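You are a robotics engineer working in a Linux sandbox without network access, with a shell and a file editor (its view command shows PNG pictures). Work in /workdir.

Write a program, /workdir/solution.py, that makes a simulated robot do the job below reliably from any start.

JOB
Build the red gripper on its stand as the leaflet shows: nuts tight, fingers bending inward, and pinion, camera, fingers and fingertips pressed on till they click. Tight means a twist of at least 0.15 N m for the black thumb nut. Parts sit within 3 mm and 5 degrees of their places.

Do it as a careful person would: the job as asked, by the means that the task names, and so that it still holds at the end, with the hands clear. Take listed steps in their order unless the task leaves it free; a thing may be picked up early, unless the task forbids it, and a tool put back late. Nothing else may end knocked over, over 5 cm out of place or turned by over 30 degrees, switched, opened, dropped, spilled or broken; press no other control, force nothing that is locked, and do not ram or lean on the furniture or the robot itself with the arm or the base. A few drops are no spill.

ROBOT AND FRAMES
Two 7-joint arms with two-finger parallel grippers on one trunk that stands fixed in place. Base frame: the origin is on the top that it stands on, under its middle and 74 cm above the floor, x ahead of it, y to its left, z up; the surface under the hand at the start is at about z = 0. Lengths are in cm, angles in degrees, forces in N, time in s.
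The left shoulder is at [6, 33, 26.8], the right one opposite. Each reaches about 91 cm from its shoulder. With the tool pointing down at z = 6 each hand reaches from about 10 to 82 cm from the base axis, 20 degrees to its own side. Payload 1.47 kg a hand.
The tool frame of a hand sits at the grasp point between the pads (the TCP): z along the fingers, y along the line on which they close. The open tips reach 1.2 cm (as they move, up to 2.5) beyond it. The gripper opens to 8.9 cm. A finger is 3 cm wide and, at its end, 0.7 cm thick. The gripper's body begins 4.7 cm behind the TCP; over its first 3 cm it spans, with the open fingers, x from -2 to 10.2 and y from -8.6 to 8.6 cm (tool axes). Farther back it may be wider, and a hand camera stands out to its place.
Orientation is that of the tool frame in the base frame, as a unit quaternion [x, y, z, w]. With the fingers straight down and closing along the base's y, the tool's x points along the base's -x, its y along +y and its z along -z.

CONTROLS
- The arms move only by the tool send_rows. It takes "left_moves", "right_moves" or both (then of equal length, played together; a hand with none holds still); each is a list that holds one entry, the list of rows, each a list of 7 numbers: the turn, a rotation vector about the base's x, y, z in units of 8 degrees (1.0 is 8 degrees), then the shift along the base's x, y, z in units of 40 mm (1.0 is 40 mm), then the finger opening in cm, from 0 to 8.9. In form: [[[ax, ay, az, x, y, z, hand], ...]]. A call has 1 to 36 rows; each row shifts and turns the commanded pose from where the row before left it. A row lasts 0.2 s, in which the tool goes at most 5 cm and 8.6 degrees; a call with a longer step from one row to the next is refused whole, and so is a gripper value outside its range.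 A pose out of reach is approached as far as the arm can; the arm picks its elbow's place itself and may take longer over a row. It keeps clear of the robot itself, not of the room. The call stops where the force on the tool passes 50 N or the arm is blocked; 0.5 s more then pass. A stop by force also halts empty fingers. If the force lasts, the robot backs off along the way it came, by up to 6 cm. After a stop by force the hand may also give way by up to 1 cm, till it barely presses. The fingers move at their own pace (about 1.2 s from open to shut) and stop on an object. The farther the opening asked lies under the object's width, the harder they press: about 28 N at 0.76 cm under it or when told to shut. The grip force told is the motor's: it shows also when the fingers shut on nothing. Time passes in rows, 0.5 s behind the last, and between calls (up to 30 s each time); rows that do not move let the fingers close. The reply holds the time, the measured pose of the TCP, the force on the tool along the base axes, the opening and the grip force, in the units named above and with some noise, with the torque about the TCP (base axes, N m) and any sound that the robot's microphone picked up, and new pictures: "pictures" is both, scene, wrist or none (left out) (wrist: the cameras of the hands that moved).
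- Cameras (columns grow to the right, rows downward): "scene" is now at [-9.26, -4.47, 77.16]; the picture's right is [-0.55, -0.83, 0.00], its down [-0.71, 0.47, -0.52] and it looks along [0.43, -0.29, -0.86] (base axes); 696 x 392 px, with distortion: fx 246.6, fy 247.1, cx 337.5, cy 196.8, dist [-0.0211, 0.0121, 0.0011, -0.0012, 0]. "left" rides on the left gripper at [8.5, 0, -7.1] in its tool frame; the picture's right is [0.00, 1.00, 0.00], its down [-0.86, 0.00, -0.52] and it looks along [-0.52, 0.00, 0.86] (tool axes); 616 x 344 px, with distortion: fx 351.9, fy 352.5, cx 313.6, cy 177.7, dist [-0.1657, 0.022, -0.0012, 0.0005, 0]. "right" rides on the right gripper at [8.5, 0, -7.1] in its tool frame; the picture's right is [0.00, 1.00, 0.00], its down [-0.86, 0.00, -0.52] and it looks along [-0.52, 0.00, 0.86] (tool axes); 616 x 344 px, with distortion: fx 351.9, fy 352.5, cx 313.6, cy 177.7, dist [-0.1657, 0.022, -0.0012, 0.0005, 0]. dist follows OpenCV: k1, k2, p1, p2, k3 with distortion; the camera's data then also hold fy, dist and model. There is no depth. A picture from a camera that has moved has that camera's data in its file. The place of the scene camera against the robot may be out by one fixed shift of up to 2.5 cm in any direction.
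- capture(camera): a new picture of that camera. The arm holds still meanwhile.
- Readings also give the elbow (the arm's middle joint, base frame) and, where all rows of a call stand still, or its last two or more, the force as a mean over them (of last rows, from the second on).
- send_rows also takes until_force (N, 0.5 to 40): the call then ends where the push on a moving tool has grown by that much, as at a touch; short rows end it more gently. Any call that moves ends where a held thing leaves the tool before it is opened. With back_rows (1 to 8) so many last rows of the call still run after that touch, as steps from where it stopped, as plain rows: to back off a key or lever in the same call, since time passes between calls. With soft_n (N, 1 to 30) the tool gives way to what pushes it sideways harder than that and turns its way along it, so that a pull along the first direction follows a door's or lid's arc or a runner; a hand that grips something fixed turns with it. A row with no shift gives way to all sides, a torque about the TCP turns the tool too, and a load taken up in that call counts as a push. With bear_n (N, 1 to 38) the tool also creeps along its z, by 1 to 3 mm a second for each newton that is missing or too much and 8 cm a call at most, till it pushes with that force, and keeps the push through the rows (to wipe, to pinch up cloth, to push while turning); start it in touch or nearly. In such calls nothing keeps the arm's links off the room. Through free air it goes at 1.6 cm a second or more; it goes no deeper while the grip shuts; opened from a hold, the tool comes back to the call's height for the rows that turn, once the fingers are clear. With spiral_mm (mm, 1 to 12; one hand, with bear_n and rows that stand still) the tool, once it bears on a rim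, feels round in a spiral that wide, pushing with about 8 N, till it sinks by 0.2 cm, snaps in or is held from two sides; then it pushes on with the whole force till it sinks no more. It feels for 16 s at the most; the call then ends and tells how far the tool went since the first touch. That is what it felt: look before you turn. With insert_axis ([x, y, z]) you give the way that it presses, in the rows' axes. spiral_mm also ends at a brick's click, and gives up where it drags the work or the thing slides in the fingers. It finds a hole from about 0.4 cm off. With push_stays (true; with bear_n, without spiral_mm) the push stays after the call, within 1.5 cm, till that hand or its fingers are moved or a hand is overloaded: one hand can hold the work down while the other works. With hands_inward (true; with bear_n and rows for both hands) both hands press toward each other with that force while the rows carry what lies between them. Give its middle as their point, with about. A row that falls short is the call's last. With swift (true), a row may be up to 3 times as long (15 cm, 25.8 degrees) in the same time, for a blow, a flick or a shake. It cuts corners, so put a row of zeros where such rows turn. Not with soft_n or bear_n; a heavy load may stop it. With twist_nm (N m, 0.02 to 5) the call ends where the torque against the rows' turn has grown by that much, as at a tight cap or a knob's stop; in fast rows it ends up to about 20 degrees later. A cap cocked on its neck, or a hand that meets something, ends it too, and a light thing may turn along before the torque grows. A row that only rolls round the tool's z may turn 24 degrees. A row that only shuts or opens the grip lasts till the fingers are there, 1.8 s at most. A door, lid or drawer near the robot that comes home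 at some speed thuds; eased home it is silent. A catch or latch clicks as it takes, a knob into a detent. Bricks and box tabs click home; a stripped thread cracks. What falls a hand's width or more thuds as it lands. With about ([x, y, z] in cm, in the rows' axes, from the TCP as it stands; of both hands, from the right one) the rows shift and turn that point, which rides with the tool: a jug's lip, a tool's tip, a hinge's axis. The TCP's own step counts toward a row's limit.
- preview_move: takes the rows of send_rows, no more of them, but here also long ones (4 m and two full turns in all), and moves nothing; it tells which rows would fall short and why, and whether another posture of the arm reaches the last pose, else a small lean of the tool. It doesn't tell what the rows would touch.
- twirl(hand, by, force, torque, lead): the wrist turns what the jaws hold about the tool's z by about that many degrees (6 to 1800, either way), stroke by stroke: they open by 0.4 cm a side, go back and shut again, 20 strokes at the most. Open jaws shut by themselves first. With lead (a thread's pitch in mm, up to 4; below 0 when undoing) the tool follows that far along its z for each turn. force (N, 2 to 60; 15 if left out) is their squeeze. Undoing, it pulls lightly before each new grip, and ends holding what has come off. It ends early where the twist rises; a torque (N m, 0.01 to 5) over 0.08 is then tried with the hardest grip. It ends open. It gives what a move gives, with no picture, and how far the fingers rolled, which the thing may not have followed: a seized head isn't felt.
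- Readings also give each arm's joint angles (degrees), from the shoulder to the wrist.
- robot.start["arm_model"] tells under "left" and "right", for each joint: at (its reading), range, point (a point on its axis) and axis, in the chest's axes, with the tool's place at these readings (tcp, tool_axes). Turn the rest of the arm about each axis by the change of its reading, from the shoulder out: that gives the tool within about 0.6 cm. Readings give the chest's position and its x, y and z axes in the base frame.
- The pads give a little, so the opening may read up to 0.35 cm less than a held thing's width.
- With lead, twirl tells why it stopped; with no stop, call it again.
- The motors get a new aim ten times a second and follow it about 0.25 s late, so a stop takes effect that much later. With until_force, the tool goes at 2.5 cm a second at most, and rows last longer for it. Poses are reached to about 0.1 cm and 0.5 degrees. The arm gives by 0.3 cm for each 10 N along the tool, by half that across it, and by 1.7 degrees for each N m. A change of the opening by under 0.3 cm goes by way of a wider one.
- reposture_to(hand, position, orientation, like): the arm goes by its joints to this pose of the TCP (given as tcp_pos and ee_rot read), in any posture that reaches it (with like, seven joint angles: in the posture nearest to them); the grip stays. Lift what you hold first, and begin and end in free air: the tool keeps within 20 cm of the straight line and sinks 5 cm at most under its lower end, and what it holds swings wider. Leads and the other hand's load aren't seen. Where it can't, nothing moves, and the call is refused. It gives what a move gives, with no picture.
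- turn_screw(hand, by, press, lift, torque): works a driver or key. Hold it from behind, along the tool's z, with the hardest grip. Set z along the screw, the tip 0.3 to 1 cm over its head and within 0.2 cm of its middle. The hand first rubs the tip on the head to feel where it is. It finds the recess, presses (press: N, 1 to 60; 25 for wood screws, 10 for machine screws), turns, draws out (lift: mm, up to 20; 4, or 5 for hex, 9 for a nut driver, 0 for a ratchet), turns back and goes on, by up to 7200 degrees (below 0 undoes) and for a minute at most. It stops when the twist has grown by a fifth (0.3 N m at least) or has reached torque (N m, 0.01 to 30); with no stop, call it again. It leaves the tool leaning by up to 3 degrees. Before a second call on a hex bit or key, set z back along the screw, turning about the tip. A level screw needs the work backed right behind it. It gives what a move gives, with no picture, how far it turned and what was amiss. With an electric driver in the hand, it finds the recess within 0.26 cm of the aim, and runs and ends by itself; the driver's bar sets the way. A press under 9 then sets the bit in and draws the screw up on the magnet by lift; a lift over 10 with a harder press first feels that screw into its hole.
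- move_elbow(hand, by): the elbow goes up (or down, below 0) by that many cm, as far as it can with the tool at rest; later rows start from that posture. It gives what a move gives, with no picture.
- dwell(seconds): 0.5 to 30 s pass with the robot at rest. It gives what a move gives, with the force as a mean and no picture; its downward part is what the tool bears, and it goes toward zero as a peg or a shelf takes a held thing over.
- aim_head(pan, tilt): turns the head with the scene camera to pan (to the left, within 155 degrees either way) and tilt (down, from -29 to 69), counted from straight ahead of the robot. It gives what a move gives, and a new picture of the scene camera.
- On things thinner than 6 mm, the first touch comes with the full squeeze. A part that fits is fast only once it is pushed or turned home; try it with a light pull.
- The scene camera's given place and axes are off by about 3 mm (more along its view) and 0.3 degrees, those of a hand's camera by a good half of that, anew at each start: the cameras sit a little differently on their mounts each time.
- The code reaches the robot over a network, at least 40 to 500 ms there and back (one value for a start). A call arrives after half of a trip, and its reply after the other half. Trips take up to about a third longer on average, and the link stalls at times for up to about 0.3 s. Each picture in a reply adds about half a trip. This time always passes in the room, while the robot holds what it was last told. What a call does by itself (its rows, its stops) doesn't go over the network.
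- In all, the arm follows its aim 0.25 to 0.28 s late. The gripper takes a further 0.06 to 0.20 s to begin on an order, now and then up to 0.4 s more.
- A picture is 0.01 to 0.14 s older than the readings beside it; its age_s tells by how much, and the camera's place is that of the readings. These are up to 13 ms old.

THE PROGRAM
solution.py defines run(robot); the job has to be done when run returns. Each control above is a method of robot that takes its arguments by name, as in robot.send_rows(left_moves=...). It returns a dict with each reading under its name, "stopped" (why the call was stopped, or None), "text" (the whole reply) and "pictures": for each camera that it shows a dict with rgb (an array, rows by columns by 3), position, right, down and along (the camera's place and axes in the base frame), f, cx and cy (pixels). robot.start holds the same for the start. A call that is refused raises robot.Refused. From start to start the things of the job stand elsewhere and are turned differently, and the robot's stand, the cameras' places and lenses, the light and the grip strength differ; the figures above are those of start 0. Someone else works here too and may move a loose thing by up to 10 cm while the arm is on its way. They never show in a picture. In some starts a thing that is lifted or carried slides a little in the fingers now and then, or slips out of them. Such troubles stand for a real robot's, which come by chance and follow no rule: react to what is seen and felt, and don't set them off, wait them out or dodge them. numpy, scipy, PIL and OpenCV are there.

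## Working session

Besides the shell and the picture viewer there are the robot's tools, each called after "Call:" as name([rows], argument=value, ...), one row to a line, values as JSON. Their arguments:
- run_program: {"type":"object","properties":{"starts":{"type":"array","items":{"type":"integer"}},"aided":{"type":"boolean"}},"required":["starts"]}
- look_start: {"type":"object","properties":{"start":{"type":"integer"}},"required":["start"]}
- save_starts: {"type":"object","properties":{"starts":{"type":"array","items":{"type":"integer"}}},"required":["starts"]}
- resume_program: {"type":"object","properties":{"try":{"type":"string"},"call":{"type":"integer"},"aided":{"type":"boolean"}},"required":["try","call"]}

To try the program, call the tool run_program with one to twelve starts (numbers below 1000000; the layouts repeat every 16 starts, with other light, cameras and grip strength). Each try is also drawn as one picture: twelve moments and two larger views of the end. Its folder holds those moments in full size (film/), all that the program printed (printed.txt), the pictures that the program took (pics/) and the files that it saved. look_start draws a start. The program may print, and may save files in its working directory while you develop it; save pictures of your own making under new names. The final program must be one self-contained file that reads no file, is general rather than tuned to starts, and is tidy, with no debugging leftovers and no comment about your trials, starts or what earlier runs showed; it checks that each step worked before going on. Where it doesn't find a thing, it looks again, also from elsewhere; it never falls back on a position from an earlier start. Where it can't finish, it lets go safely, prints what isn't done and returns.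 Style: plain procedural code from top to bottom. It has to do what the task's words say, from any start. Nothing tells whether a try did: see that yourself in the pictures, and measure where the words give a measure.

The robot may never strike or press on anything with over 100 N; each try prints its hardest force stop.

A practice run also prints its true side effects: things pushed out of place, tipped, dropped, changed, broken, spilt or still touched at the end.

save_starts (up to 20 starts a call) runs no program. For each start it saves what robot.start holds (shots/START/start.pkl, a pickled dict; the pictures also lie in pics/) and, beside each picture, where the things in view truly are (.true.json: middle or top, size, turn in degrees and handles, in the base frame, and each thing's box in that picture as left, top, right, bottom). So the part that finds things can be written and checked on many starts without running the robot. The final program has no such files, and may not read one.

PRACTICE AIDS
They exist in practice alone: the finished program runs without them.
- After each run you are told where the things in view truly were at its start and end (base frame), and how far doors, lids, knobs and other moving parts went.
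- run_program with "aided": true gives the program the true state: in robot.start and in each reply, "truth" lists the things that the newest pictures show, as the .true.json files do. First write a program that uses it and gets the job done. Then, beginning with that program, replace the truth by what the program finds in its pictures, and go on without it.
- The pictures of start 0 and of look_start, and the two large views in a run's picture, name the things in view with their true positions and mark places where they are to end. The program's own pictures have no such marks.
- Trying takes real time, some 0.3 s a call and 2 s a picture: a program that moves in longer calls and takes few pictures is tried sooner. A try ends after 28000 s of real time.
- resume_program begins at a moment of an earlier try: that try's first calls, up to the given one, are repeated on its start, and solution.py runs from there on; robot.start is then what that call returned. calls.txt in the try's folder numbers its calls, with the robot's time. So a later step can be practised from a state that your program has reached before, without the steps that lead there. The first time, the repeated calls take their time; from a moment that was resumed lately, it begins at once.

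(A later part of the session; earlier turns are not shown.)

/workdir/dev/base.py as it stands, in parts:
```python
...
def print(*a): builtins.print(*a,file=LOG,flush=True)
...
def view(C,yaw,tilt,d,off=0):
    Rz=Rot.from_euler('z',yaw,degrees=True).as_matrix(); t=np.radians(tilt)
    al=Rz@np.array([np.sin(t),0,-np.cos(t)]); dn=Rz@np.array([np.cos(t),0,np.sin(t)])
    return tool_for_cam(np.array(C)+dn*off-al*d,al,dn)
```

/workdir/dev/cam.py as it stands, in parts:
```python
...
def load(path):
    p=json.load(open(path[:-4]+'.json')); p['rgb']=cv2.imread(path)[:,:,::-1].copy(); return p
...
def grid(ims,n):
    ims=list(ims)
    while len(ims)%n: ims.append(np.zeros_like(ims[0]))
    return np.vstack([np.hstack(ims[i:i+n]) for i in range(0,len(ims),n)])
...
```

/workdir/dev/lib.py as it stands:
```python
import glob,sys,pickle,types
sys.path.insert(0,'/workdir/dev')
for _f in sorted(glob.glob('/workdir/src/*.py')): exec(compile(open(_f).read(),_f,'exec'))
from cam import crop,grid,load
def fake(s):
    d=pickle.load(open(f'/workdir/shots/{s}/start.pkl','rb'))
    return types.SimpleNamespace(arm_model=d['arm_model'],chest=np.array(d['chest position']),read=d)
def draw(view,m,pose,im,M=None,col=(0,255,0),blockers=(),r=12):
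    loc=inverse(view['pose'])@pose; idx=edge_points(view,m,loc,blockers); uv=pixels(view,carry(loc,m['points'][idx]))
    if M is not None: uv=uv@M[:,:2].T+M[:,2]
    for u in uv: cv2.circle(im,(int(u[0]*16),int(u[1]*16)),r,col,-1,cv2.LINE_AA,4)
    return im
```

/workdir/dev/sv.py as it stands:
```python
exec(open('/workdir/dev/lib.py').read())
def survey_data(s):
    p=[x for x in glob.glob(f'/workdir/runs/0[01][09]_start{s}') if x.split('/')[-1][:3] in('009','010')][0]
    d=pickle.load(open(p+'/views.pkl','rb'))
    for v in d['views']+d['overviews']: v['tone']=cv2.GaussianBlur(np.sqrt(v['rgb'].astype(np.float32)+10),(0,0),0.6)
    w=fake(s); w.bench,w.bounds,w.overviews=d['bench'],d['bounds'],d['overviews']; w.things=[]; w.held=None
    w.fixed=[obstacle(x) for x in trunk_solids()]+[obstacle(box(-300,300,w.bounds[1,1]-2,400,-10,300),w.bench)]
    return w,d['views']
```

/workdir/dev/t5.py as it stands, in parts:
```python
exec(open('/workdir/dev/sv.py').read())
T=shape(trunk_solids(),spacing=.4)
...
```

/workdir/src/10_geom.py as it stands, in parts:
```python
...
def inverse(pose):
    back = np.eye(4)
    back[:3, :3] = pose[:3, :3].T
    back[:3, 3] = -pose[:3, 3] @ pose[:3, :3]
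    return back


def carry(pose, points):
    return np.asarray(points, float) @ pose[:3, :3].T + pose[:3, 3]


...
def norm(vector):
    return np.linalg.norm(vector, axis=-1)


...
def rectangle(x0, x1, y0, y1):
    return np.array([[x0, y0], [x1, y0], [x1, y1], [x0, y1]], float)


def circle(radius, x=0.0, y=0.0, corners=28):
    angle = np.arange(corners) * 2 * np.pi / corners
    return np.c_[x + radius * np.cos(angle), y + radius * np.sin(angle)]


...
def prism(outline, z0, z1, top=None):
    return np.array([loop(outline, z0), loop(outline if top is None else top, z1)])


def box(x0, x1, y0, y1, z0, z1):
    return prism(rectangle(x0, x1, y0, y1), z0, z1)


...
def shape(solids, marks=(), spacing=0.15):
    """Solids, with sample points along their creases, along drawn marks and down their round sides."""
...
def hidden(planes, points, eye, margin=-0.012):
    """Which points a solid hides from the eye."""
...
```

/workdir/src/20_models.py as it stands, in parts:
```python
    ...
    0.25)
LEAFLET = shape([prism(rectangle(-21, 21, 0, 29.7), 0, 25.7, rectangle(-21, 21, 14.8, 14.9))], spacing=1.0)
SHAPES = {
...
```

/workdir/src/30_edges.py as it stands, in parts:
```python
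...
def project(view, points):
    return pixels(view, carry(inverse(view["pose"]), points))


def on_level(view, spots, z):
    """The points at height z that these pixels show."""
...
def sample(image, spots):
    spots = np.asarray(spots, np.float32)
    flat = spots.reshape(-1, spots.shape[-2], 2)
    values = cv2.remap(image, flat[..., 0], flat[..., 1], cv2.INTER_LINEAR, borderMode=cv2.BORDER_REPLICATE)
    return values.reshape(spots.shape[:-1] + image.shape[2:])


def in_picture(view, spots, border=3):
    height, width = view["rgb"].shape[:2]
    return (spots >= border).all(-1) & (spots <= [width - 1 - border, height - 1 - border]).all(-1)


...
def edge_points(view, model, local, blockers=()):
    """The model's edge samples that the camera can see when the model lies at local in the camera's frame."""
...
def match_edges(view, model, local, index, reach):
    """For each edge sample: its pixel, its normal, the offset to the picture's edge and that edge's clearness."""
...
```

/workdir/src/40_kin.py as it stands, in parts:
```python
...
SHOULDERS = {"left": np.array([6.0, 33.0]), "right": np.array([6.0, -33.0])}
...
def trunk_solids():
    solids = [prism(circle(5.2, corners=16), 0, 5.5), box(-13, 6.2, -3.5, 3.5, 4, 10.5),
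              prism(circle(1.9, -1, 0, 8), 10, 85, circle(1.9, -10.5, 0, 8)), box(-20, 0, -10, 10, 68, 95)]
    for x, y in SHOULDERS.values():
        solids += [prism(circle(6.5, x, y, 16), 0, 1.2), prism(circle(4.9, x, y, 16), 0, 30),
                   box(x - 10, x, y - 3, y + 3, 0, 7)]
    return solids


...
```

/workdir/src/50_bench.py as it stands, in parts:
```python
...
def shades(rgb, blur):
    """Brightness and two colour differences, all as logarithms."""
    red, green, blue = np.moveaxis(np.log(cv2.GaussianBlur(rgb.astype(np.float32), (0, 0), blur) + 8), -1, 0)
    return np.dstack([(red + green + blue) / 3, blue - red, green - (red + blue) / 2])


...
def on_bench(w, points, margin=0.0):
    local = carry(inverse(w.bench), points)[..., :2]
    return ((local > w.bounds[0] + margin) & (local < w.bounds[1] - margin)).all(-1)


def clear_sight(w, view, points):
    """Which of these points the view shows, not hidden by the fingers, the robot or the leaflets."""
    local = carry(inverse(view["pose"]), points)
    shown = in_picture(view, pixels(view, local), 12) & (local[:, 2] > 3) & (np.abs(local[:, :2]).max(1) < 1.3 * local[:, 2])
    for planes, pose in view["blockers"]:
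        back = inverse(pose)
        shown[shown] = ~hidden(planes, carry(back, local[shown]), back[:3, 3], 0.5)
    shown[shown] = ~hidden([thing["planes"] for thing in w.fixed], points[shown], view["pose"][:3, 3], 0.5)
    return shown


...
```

View /workdir/v/a.png

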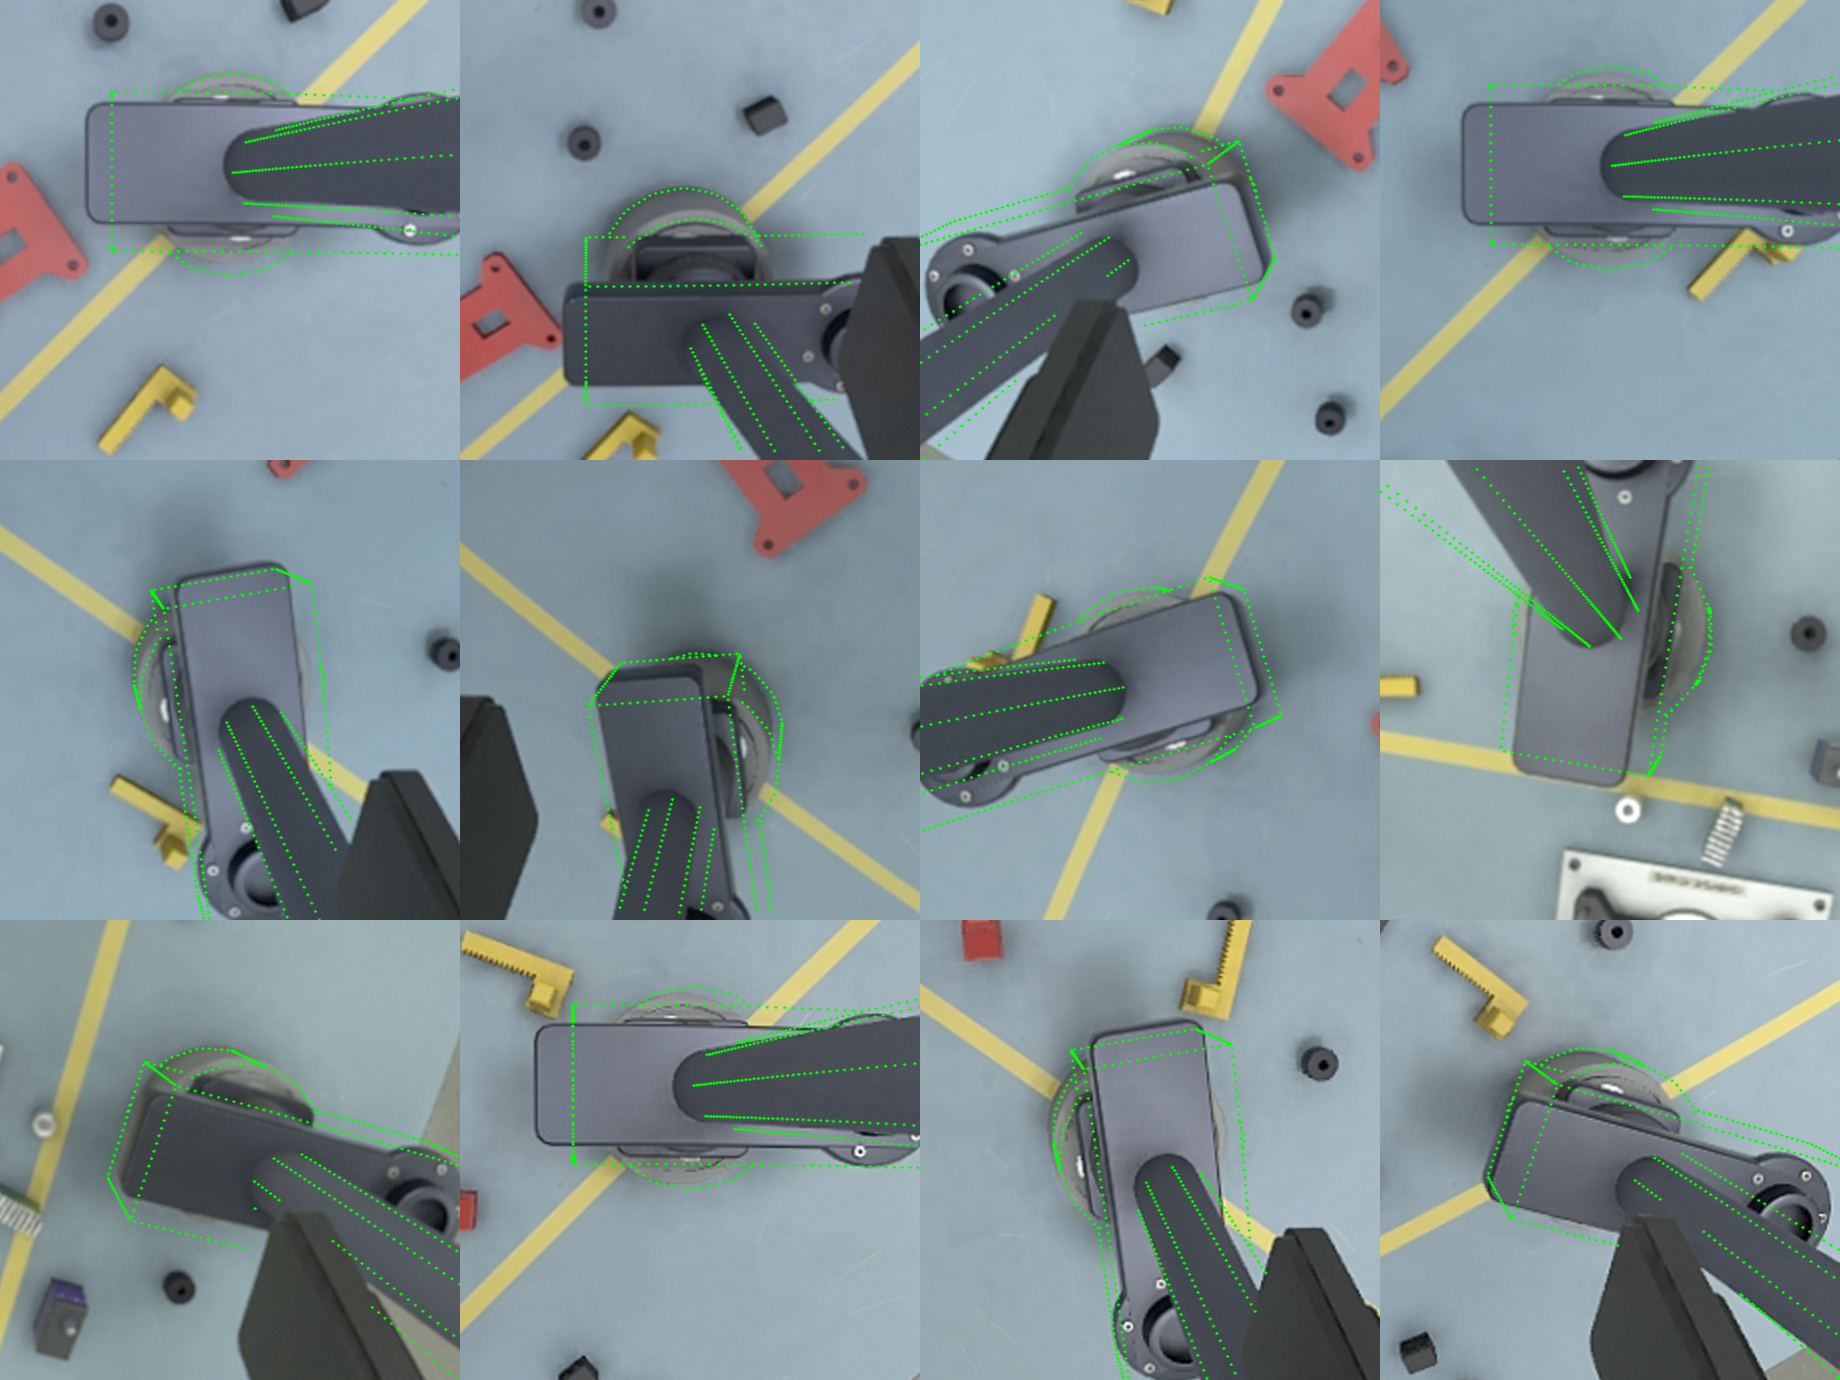

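```bash
cd /workdir && cat > dev/t6.py <<'EOF'
exec(open('/workdir/dev/sv.py').read())
V=[]
for s in (5,8,14,10,6,4,7,15,11):
    w,vs=survey_data(s)
    V+=[v for v in vs if in_picture(v,project(v,[[0,0,5.]]),40)[0]]
print(len(V))
names='fr fh x1 y z0 z1 rx rr px pr lean sq sz'.split()
p=np.array([5,4.5,7.3,2.6,9.5,10.8,-10,3,0,1.6,.12,3.2,5.5])
def solids(p):
    fr,fh,x1,y,z0,z1,rx,rr,px,pr,lean,sq,sz=p
    return [prism(circle(fr),0,fh),box(rx,x1,-y,y,z0,z1),prism(circle(rr,rx),z0,z1),prism(circle(pr,px,corners=20),z1,34,circle(pr,px-lean*(34-z1),corners=20)),box(-sq,sq,-sq,sq,sz,sz+.5)]
def score(p,r):
    T=shape(solids(p),spacing=.6); t=0
    for v in V:
        loc=inverse(v['pose']); i=edge_points(v,T,loc); _,_,o,c=match_edges(v,T,loc,i,r); t+=((c*np.exp(-.5*(o/(r/3))**2)-.25)*T['weights'][i]).sum()
    return t
st=np.array([.2,.5,.3,.15,.4,.3,.4,.2,.3,.15,.02,.2,.5])
for r,k in((5,1),(4,1),(3,.5),(2.5,.3)):
    b=score(p,r)
    for i in range(len(p)):
        for sg in(1,-1):
            for _ in range(5):
                q=p.copy(); q[i]+=sg*st[i]*k; c=score(q,r)
                if c>b: p,b=q,c
                else: break
    print(dict(zip(names,p.round(2).tolist())),b)
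T=shape(solids(p),spacing=.4); ims=[]
for v in V[::2][:8]:
    uv=project(v,[[0,0,5.]])
    im=v['rgb'][:,:,::-1].copy(); im=(255*(im/255.)**.7).astype(np.uint8); im=cv2.resize(im,None,fx=2,fy=2,interpolation=cv2.INTER_CUBIC)
    draw(v,T,np.eye(4),im,np.array([[2,0,.5],[0,2,.5]]),r=14)
    c=np.clip((uv[0]*2-230).astype(int),0,[1232-460,688-460]); ims.append(im[c[1]:c[1]+460,c[0]:c[0]+460])
cv2.imwrite('v/a.png',grid(ims,4))
EOF
time python dev/t6.py
```

```text
24Traceback (most recent call last):
  File "/workdir/dev/t6.py", line 23, in <module>
    q=p.copy(); q[i]+=sg*st[i]*k; c=score(q,r)
                                    ~~~~~^^^^^
  File "/workdir/dev/t6.py", line 13, in score
    T=shape(solids(p),spacing=.6); t=0
  File "/workdir/src/10_geom.py", line 83, in shape
    planes = [faces(solid) for solid in solids]
              ~~~~~^^^^^^^
  File "/workdir/src/10_geom.py", line 72, in faces
    planes = ConvexHull(solid.reshape(-1, 3)).equations
             ~~~~~~~~~~^^^^^^^^^^^^^^^^^^^^^^
  File "scipy/spatial/_qhull.pyx", line 2492, in scipy.spatial._qhull.ConvexHull.__init__
  File "scipy/spatial/_qhull.pyx", line 356, in scipy.spatial._qhull._Qhull.__init__
scipy.spatial._qhull.QhullError: QH6154 Qhull precision error: Initial simplex is flat (facet 1 is coplanar with the interior point)

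While executing:  | qhull i Qt
Options selected for Qhull 2020.2.r 2020/08/31:
  run-id 99273411  incidence  Qtriangulate  _pre-merge  _zero-centrum
  _max-width 17  Error-roundoff 1.4e-14  _one-merge 9.7e-14
  _near-inside 4.9e-13  Visible-distance 2.8e-14  U-max-coplanar 2.8e-14
  Width-outside 5.5e-14  _wide-facet 1.7e-13  _maxoutside 1.1e-13

The input to qhull appears to be less than 3 dimensional, or a
computation has overflowed.

Qhull could not construct a clearly convex simplex from points:
- p4(v4):   -10  -2.6   9.9
- p2(v3):   7.3   2.6   9.9
- p1(v2):   7.3  -2.6   9.9
- p0(v1):   -10  -2.6   9.9

The center point is coplanar with a facet, or a vertex is coplanar
with a neighboring facet.  The maximum round off error for
computing distances is 1.4e-14.  The center point, facets and distances
to the center point are as follows:

center point    -1.35     -1.3      9.9

facet p2 p1 p0 distance= -1.8e-15
facet p4 p1 p0 distance= -1.3
facet p4 p2 p0 distance= -1.2
facet p4 p2 p1 distance= 1.8e-15

These points either have a maximum or minimum x-coordinate, or
they maximize the determinant for k coordinates.  Trial points
are first selected from points that maximize a coordinate.

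The min and max coordinates for each dimension are:
  0:       -10       7.3  difference= 17.3
  1:      -2.6       2.6  difference=  5.2
  2:       9.9       9.9  difference= 1.776e-15

If the input should be full dimensional, you have several options that
may determine an initial simplex:
  - use 'QJ'  to joggle the input and make it full dimensional
  - use 'QbB' to scale the points to the unit cube
  - use 'QR0' to randomly rotate the input for different maximum points
  - use 'Qs'  to search all points for the initial simplex
  - use 'En'  to specify a maximum roundoff error less than 1.4e-14.
  - trace execution with 'T3' to see the determinant for each point.

If the input is lower dimensional:
  - use 'QJ' to joggle the input and make it full dimensional
  - use 'Qbk:0Bk:0' to delete coordinate k from the input.  You should
    pick the coordinate with the least range.  The hull will have the
    correct topology.
  - determine the flat containing the points, rotate the points
    into a coordinate plane, and delete the other coordinates.
  - add one or more points to make the input full dimensional.


real	0m2.260s
user	0m2.356s
sys	0m0.075s
```

View /workdir/v/a.png

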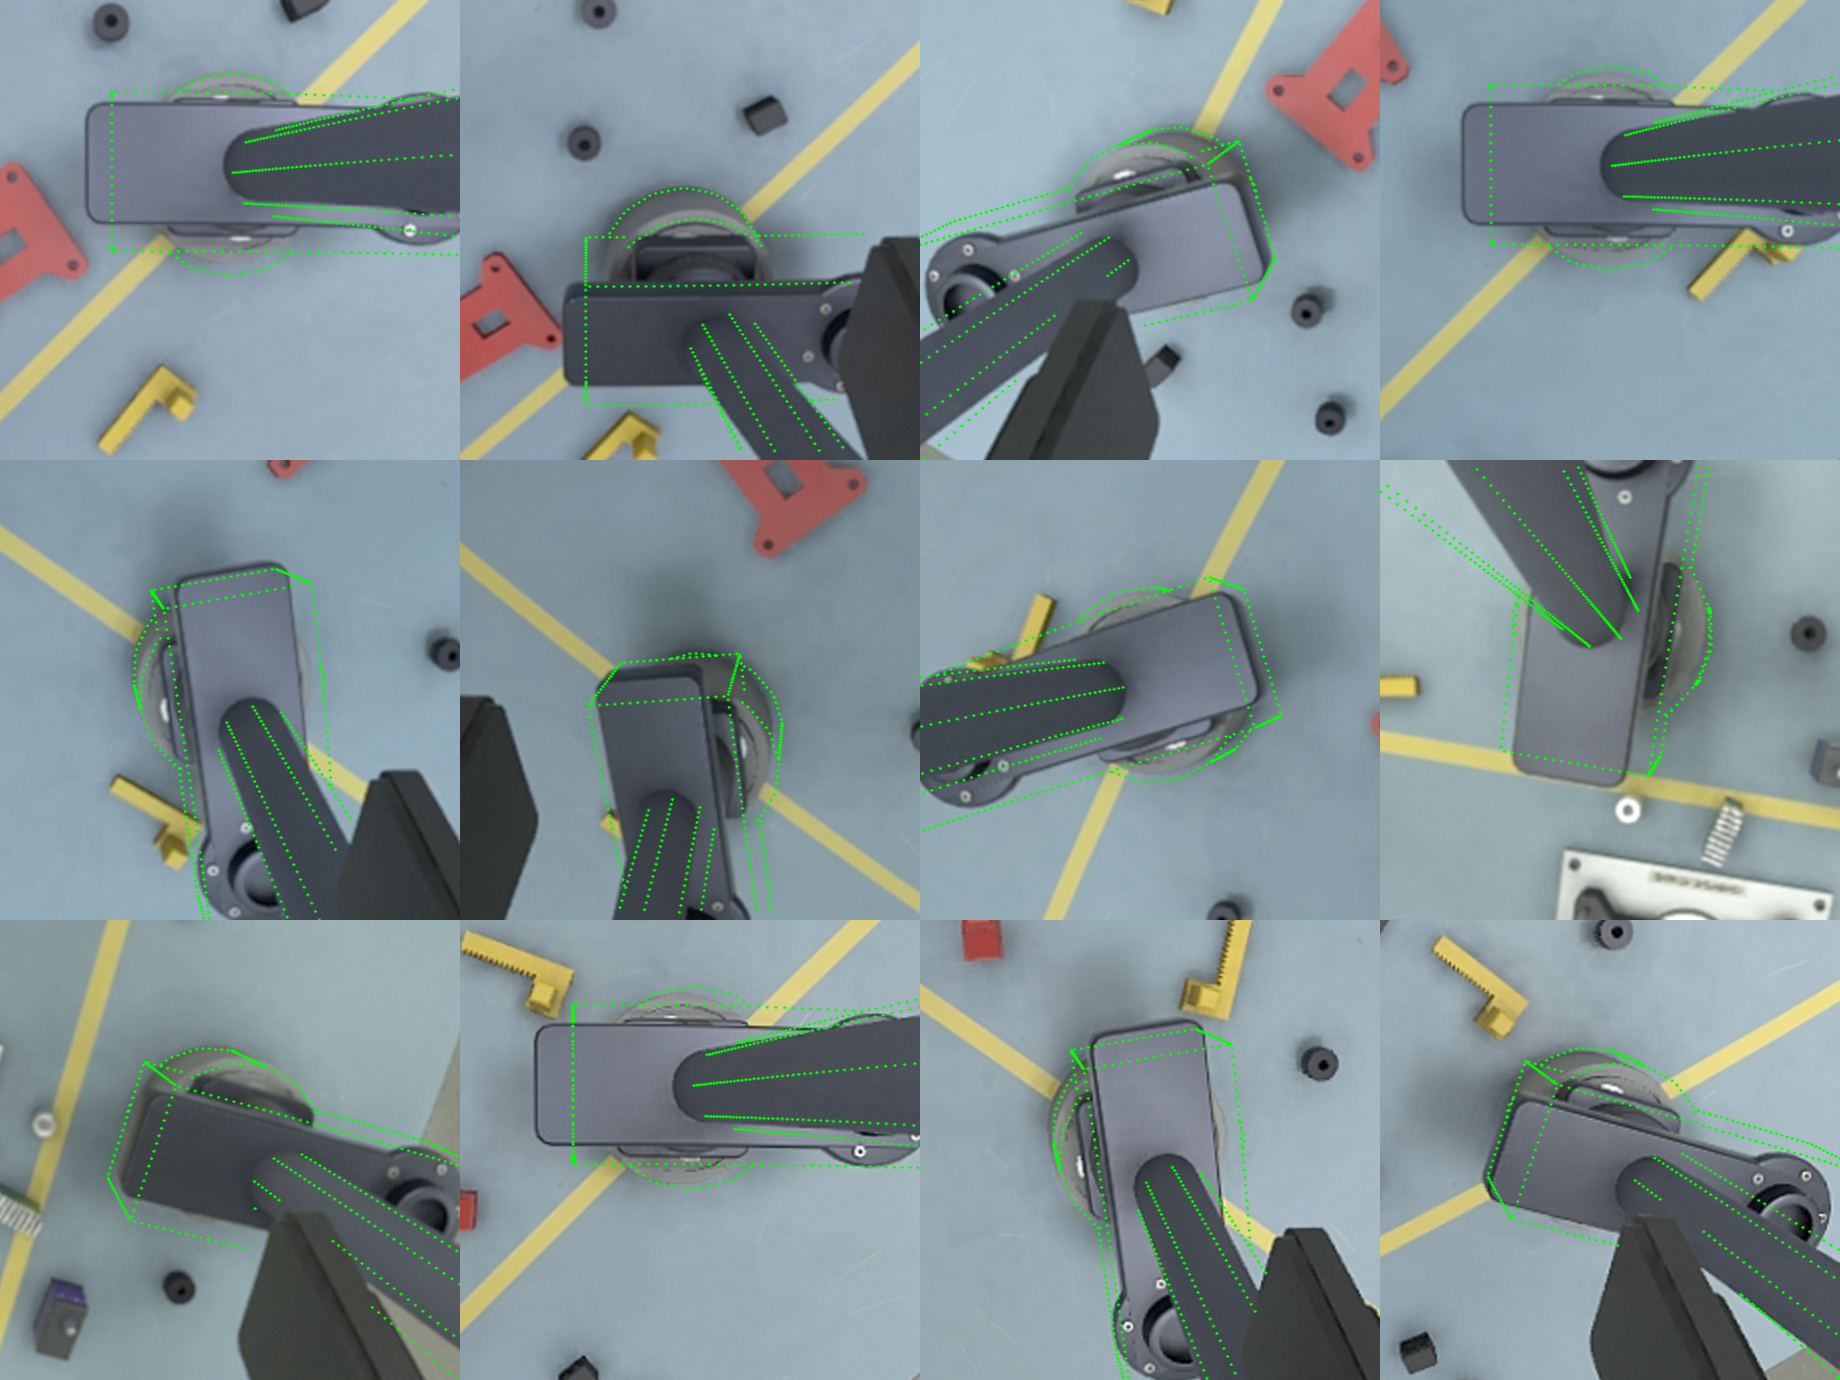

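```bash
cd /workdir && sed -i 's/^def score(p,r):/def score(p,r):\n    if p[5]-p[4]<.8: return -1e9/' dev/t6.py && time python dev/t6.py 2>&1 | tail -8
```

```text
24
{'fr': 5.0, 'fh': 4.5, 'x1': 7.3, 'y': 2.6, 'z0': 9.9, 'z1': 10.8, 'rx': -10.0, 'rr': 2.8, 'px': -1.2, 'pr': 1.6, 'lean': 0.16, 'sq': 3.4, 'sz': 5.0} 1389.9704005283168
{'fr': 4.8, 'fh': 5.0, 'x1': 7.3, 'y': 2.6, 'z0': 9.9, 'z1': 10.8, 'rx': -8.4, 'rr': 3.2, 'px': -0.6, 'pr': 1.6, 'lean': 0.22, 'sq': 3.4, 'sz': 5.0} 1259.3126024481992
{'fr': 4.8, 'fh': 4.75, 'x1': 7.3, 'y': 2.68, 'z0': 9.9, 'z1': 10.8, 'rx': -8.0, 'rr': 3.3, 'px': -0.45, 'pr': 1.6, 'lean': 0.23, 'sq': 3.5, 'sz': 5.0} 969.9321467030738
{'fr': 4.86, 'fh': 4.75, 'x1': 7.39, 'y': 2.68, 'z0': 9.9, 'z1': 10.71, 'rx': -8.0, 'rr': 3.36, 'px': -0.27, 'pr': 1.6, 'lean': 0.25, 'sq': 3.5, 'sz': 5.15} 776.9567254271299
real	0m13.259s
user	0m13.128s
sys	0m0.126s
```

View /workdir/v/a.png

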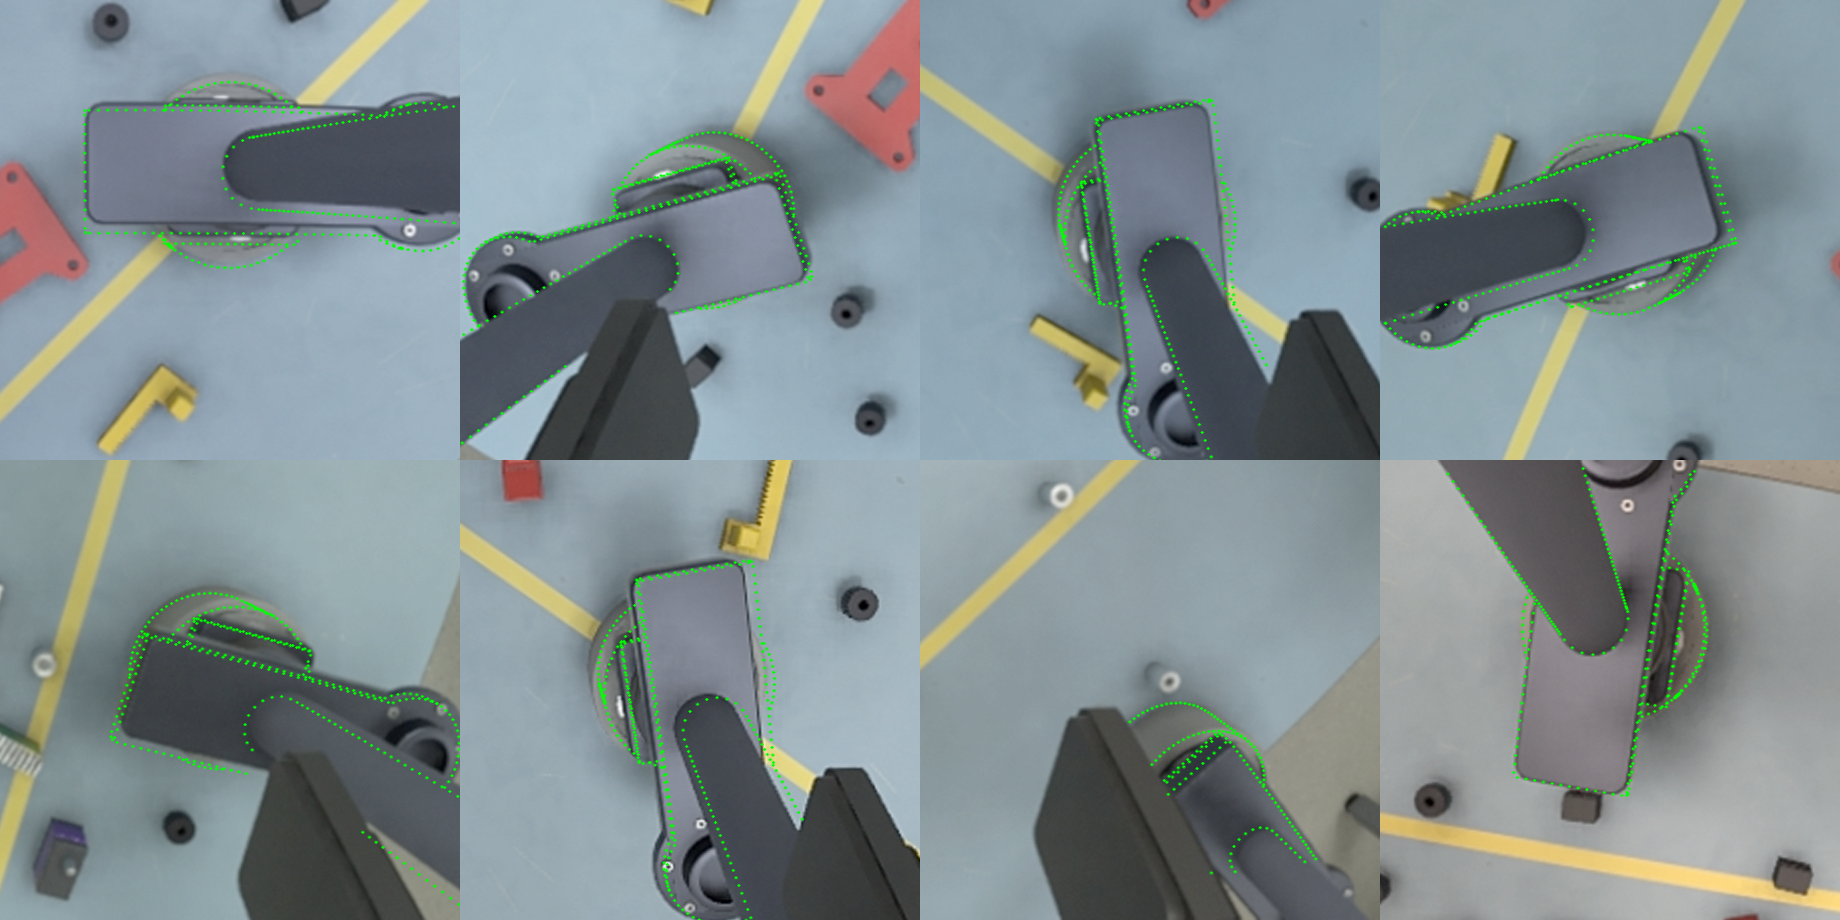

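```bash
cd /workdir && python - <<'EOF'
s=open('src/40_kin.py').read()
a=s.index("    solids = [prism(circle(5.2"); b=s.index("    for x, y in SHOULDERS.values():")
s=s[:a]+'''    solids = [prism(circle(4.95, corners=16), 0, 5.7), prism(circle(2.8, corners=12), 5.7, 10),
              box(-8, 7.45, -2.75, 2.75, 9.5, 10.9), prism(circle(3.45, -8, 0, 12), 7, 10.9),
              prism(circle(1.8, -0.3, 0, 12), 10, 45, circle(1.9, -8.9, 0, 12)),
              prism(circle(2, -8.9, 0, 8), 45, 70, circle(4, -13, 0, 8)), box(-22, 0, -10, 10, 68, 95)]
'''+s[b:]
open('src/40_kin.py','w').write(s)
s=open('src/20_models.py').read()
s=s.replace("prism(rectangle(-21, 21, 0, 29.7), 0, 25.7, rectangle(-21, 21, 14.8, 14.9))], spacing=1.0)","prism(rectangle(-21, 21, 0, 19), 0, 25.7, rectangle(-21, 21, 14.8, 15.3))], spacing=1.0)")
open('src/20_models.py','w').write(s)
EOF
cat > src/55_find.py <<'EOF'
# ---------------------------------------------------------------- telling things from the bench

def shadow_of(solid, eye):
    """The outline on the bench that a solid covers as seen from the eye."""
    corners = solid.reshape(-1, 3)
    return eye[:2] + (corners[:, :2] - eye[:2]) * (eye[2] / np.maximum(eye[2] - corners[:, 2:], 0.3))


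def paint(mask, low, scale, outlines):
    for outline in outlines:
        cv2.fillConvexPoly(mask, cv2.convexHull(np.int32((outline - low) * scale * 8)), 1, shift=3)
    return mask


def grown(mask, size):
    return cv2.dilate(np.uint8(mask), cv2.getStructuringElement(cv2.MORPH_ELLIPSE, (2 * size + 1, 2 * size + 1))) > 0


def smoothed(values, weight, size):
    """The local weighted mean, which falls back on the overall mean where there is little weight."""
    shrink = lambda a: cv2.GaussianBlur(cv2.resize(a, None, fx=0.25, fy=0.25, interpolation=cv2.INTER_AREA), (0, 0), size / 4)
    weight = np.float32(weight)
    total, mean = values * weight[..., None], np.average(values, axis=(0, 1), weights=weight + 1e-9)
    wide = (cv2.blur(shrink(total), (25, 25)) + 1e-3 * mean) / (cv2.blur(shrink(weight), (25, 25)) + 1e-3)[..., None]
    return cv2.resize((shrink(total) + 0.03 * wide) / (shrink(weight) + 0.03)[..., None], values.shape[1::-1])


def lay_flat(w, view, scale=SCALE, spread=1.25):
    """The view as a map of the bench: each spot's shades against the bench's own, what stands out and what is seen."""
    eye, (height, width) = view["pose"][:3, 3], view["rgb"].shape[:2]
    rim = on_level(view, [(u * width, v * height) for u in (0, 0.5, 1) for v in (0, 0.5, 1)], 0)[:, :2]
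    low, high = np.maximum(rim.min(0), eye[:2] - spread * eye[2]), np.minimum(rim.max(0), eye[:2] + spread * eye[2])
    x, y = np.meshgrid(*[np.arange(a, max(b, a + 8), 1 / scale) for a, b in zip(low, high)])
    points = np.dstack([x, y, 0 * x])
    coarse = points[::3, ::3].reshape(-1, 3)
    local = carry(inverse(view["pose"]), coarse)
    seen = (local[:, 2] > 0.5 * norm(local)) & on_bench(w, coarse, 1.2) & (norm(coarse - eye) < np.hypot(1, spread) * eye[2])
    for planes, pose in view["blockers"]:
        back = inverse(pose)
        seen[seen] = ~hidden(planes, carry(back, local[seen]), back[:3, 3], 0.22)
    seen[seen] = ~hidden([thing["planes"] for thing in w.fixed], coarse[seen], eye, 0.35)
    rays = (coarse - eye) / norm(coarse - eye)[:, None]
    for ball in view.get("arms", ()):
        seen &= (norm(np.cross(ball[:3] - eye, rays)) > ball[3]) | (rays @ (ball[:3] - eye) < 0)
    seen = seen.reshape(points[::3, ::3].shape[:2]).repeat(3, 0).repeat(3, 1)[:x.shape[0], :x.shape[1]]
    spots = project(view, points)
    seen &= in_picture(view, spots, 1)
    shade = sample(shades(view["rgb"], 0.7), spots)
    bench = np.median(shade[seen], axis=0) if seen.any() else 0 * shade[0, 0]
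    plain = seen & (np.abs(shade - bench) < [0.5, 0.14, 0.06]).all(-1)
    for size, limits in ((4, [0.25, 0.09, 0.045]), (1.5, [0.16, 0.07, 0.04]), (1, None)):
        shade_here = shade - smoothed(shade, ~grown(~plain, 1), size * scale)
        plain = seen & (np.abs(shade_here) < limits).all(-1) if limits else plain
    light, blue, green = np.moveaxis(shade_here, -1, 0)
    odd = np.sqrt((light / np.where(light > 0, 0.2, 0.42)) ** 2 + (blue / 0.15) ** 2 + (green / 0.09) ** 2)
    return dict(view=view, low=low, scale=scale, points=points, seen=seen, shade=shade_here, odd=odd)
EOF
sed -i '1a\\nSCALE = 8' src/55_find.py
cat > dev/t7.py <<'EOF'
exec(open('/workdir/dev/sv.py').read())
import time
ims=[]
for s,k in ((5,1),(5,0),(11,1),(11,2),(2,1),(14,2),(6,2),(0,1)):
    w,vs=survey_data(s); v=vs[k]; t=time.time(); f=lay_flat(w,v); print(time.time()-t,f['odd'].shape)
    im=sample(v['rgb'],project(v,f['points']))[:,:,::-1]
    o=np.uint8(np.clip(f['odd']*110,0,255)); o=np.dstack([o,o,o]); o[f['odd']>1]=(0,200,255); o[~f['seen']]=(90,0,0)
    ys,xs=np.nonzero(f['seen']); cy,cx=int(ys.mean()),int(xs.mean())
    for a in (im,o):
        a=cv2.copyMakeBorder(a,300,300,300,300,0); ims.append(a[cy+300-230:cy+300+230,cx+300-230:cx+300+230])
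cv2.imwrite('v/a.png',grid(ims,4))
EOF
python dev/t7.py
```

```text
0.3703577518463135 (740, 747)
0.24976301193237305 (514, 849)
0.25428104400634766 (847, 455)
0.25768613815307617 (798, 568)
0.3818790912628174 (703, 768)
0.2912912368774414 (795, 574)
0.26424074172973633 (823, 579)
0.41037464141845703 (754, 738)
```

View /workdir/v/a.png

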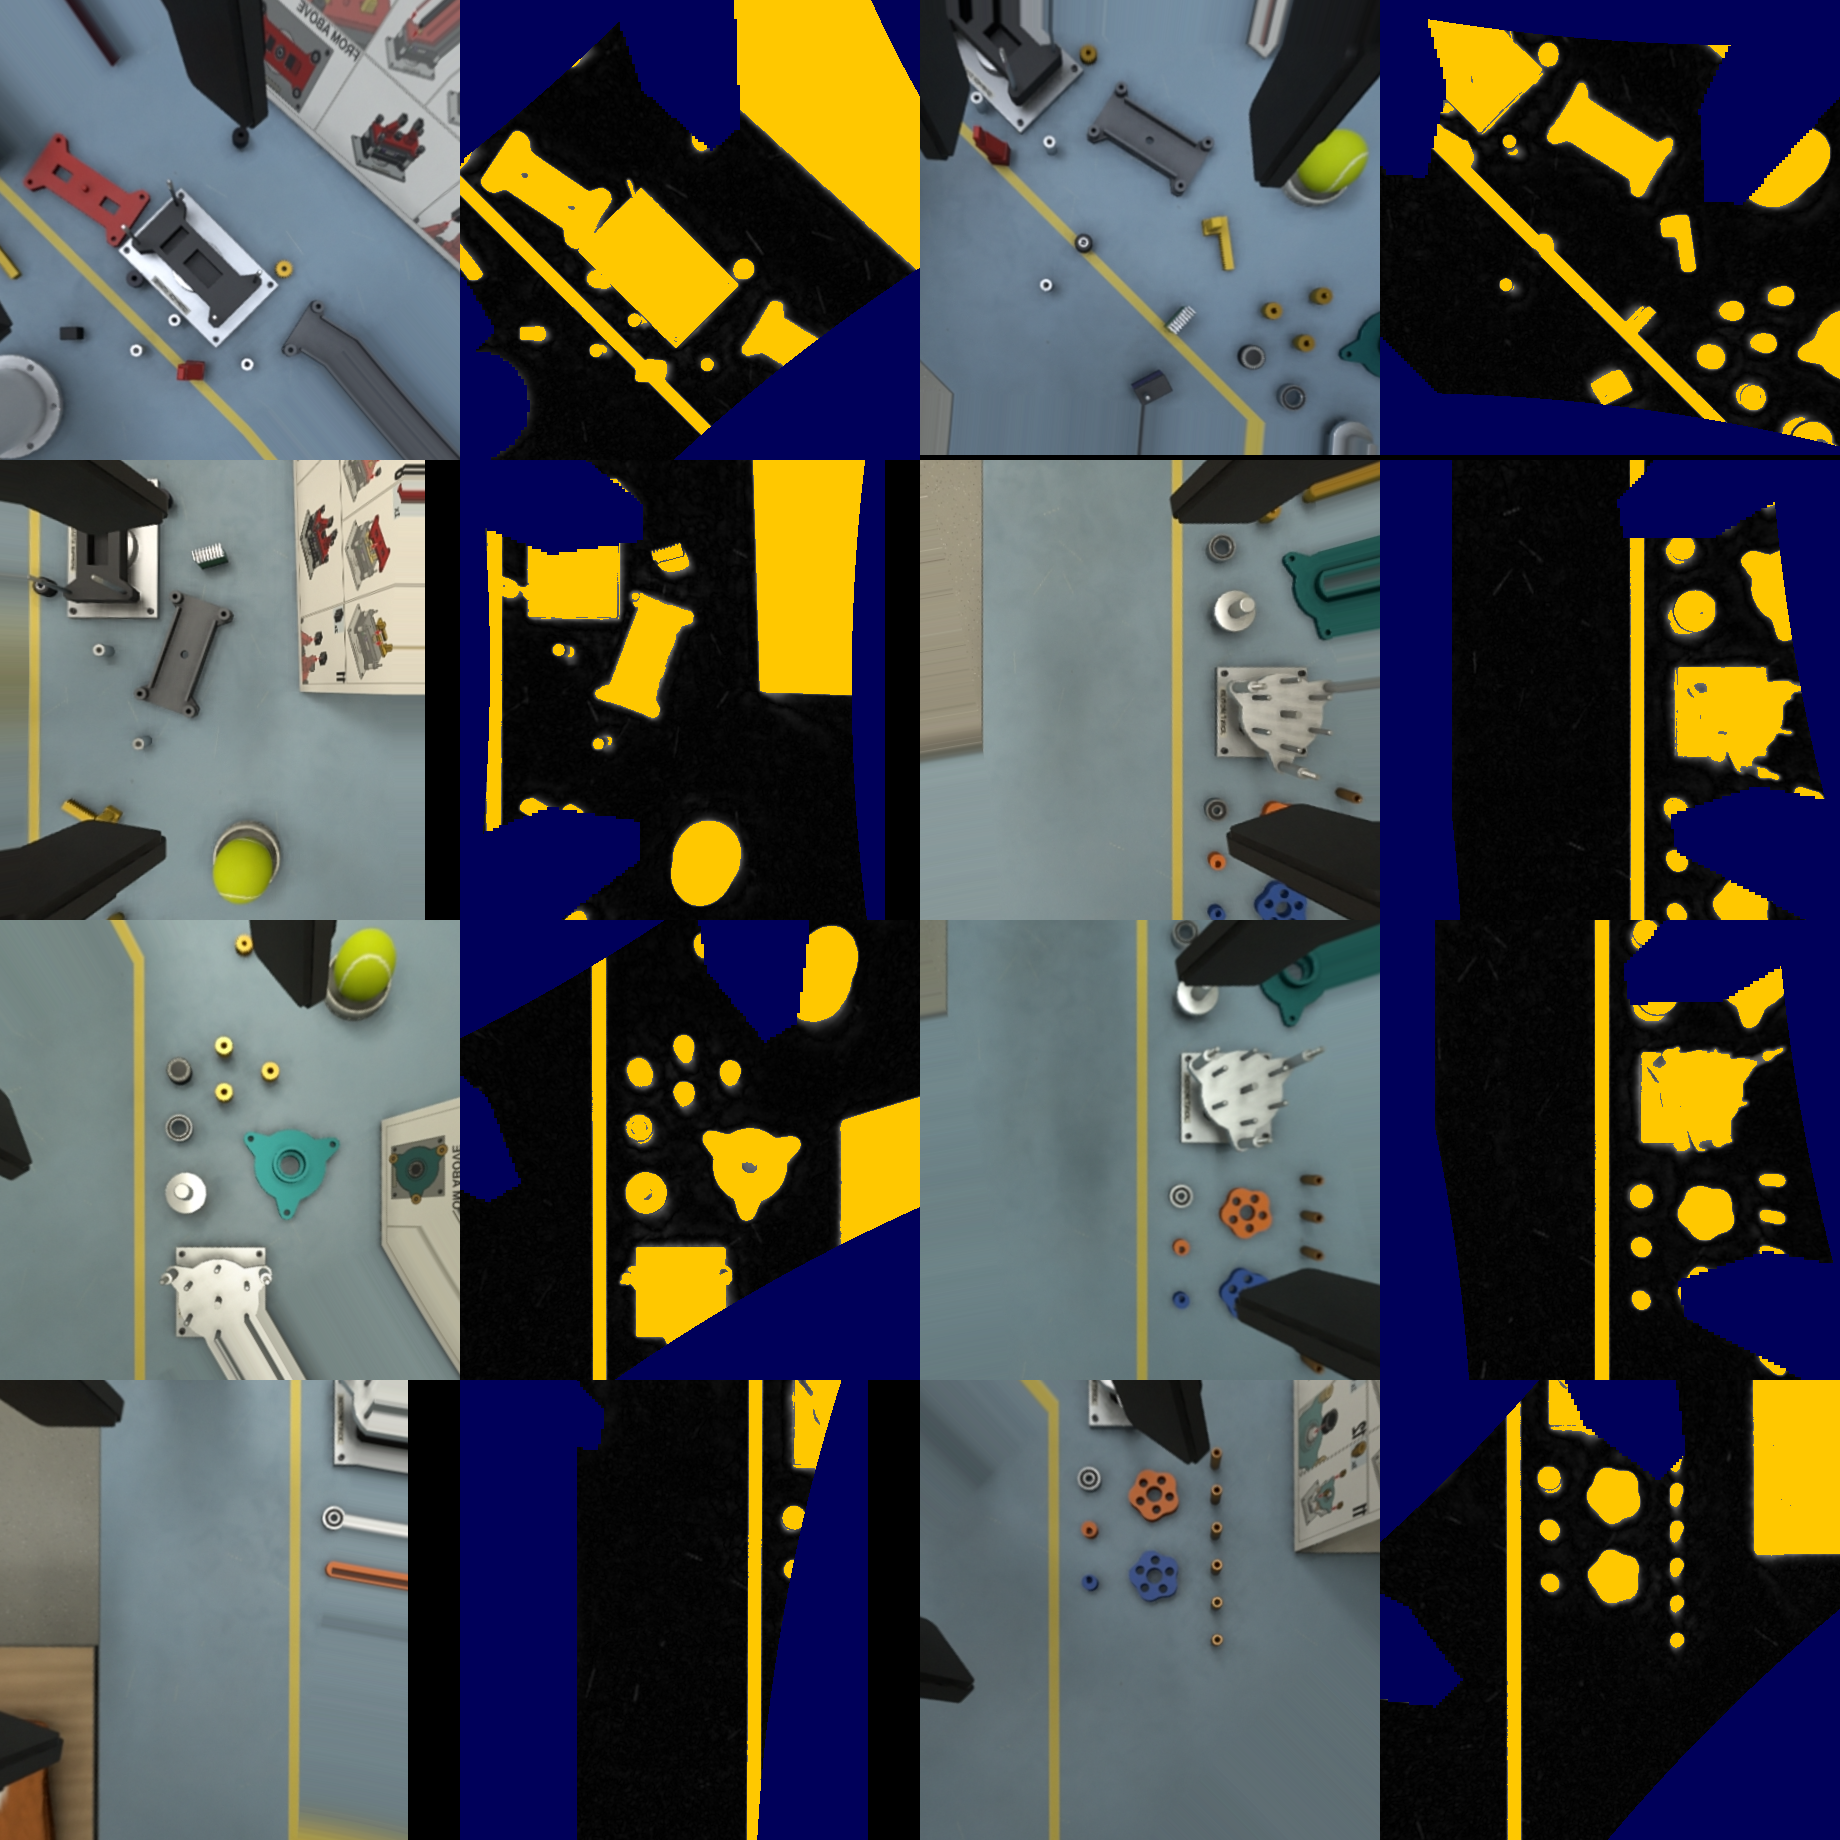

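```bash
cd /workdir && cat > dev/t8.py <<'EOF'
exec(open('/workdir/dev/sv.py').read())
import json,collections
np.set_printoptions(precision=2,suppress=True,linewidth=200)
def truth(s):
    out={}
    for f in glob.glob(f'/workdir/shots/{s}/pics/*.true.json'):
        d=json.load(open(f)); d=d if isinstance(d,list) else d.get('things',d)
        for t in d: out[(t['name'],tuple(np.round(t.get('middle',t.get('centre',[0,0,0])),0)))]=t
    return list(out.values())
if __name__=='__main__':
    print(open('/workdir/shots/0/pics/000_right.true.json').read()[:600])
EOF
python dev/t8.py
```

```text
{"time_s": 0.0, "things": [{"name": "servo motor", "centre": [19.5, -9.5, 2.5], "size": [4.0, 2.2, 5.0], "yaw": -153.0, "tilt": 0, "foot_top_z": [0.0, 5.0]}, {"name": "motor driver", "centre": [21.5, -25.8, 1.6], "size": [1.2, 3.4, 3.2], "yaw": 85.0, "tilt": 0, "foot_top_z": [0.0, 3.2], "box": [602, 153, 628, 182]}, {"name": "spacer sleeve", "centre": [9.6, -46.5, 1.1], "size": [1.4, 1.4, 2.2], "yaw": 87.0, "tilt": 0, "foot_top_z": [0.0, 2.2], "box": [512, 77, 531, 92]}, {"name": "spacer sleeve", "centre": [37.4, -14.5, 1.1], "size": [1.4, 1.4, 2.2], "yaw": -113.0, "tilt": 0, "foot_top_z": [0.
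```

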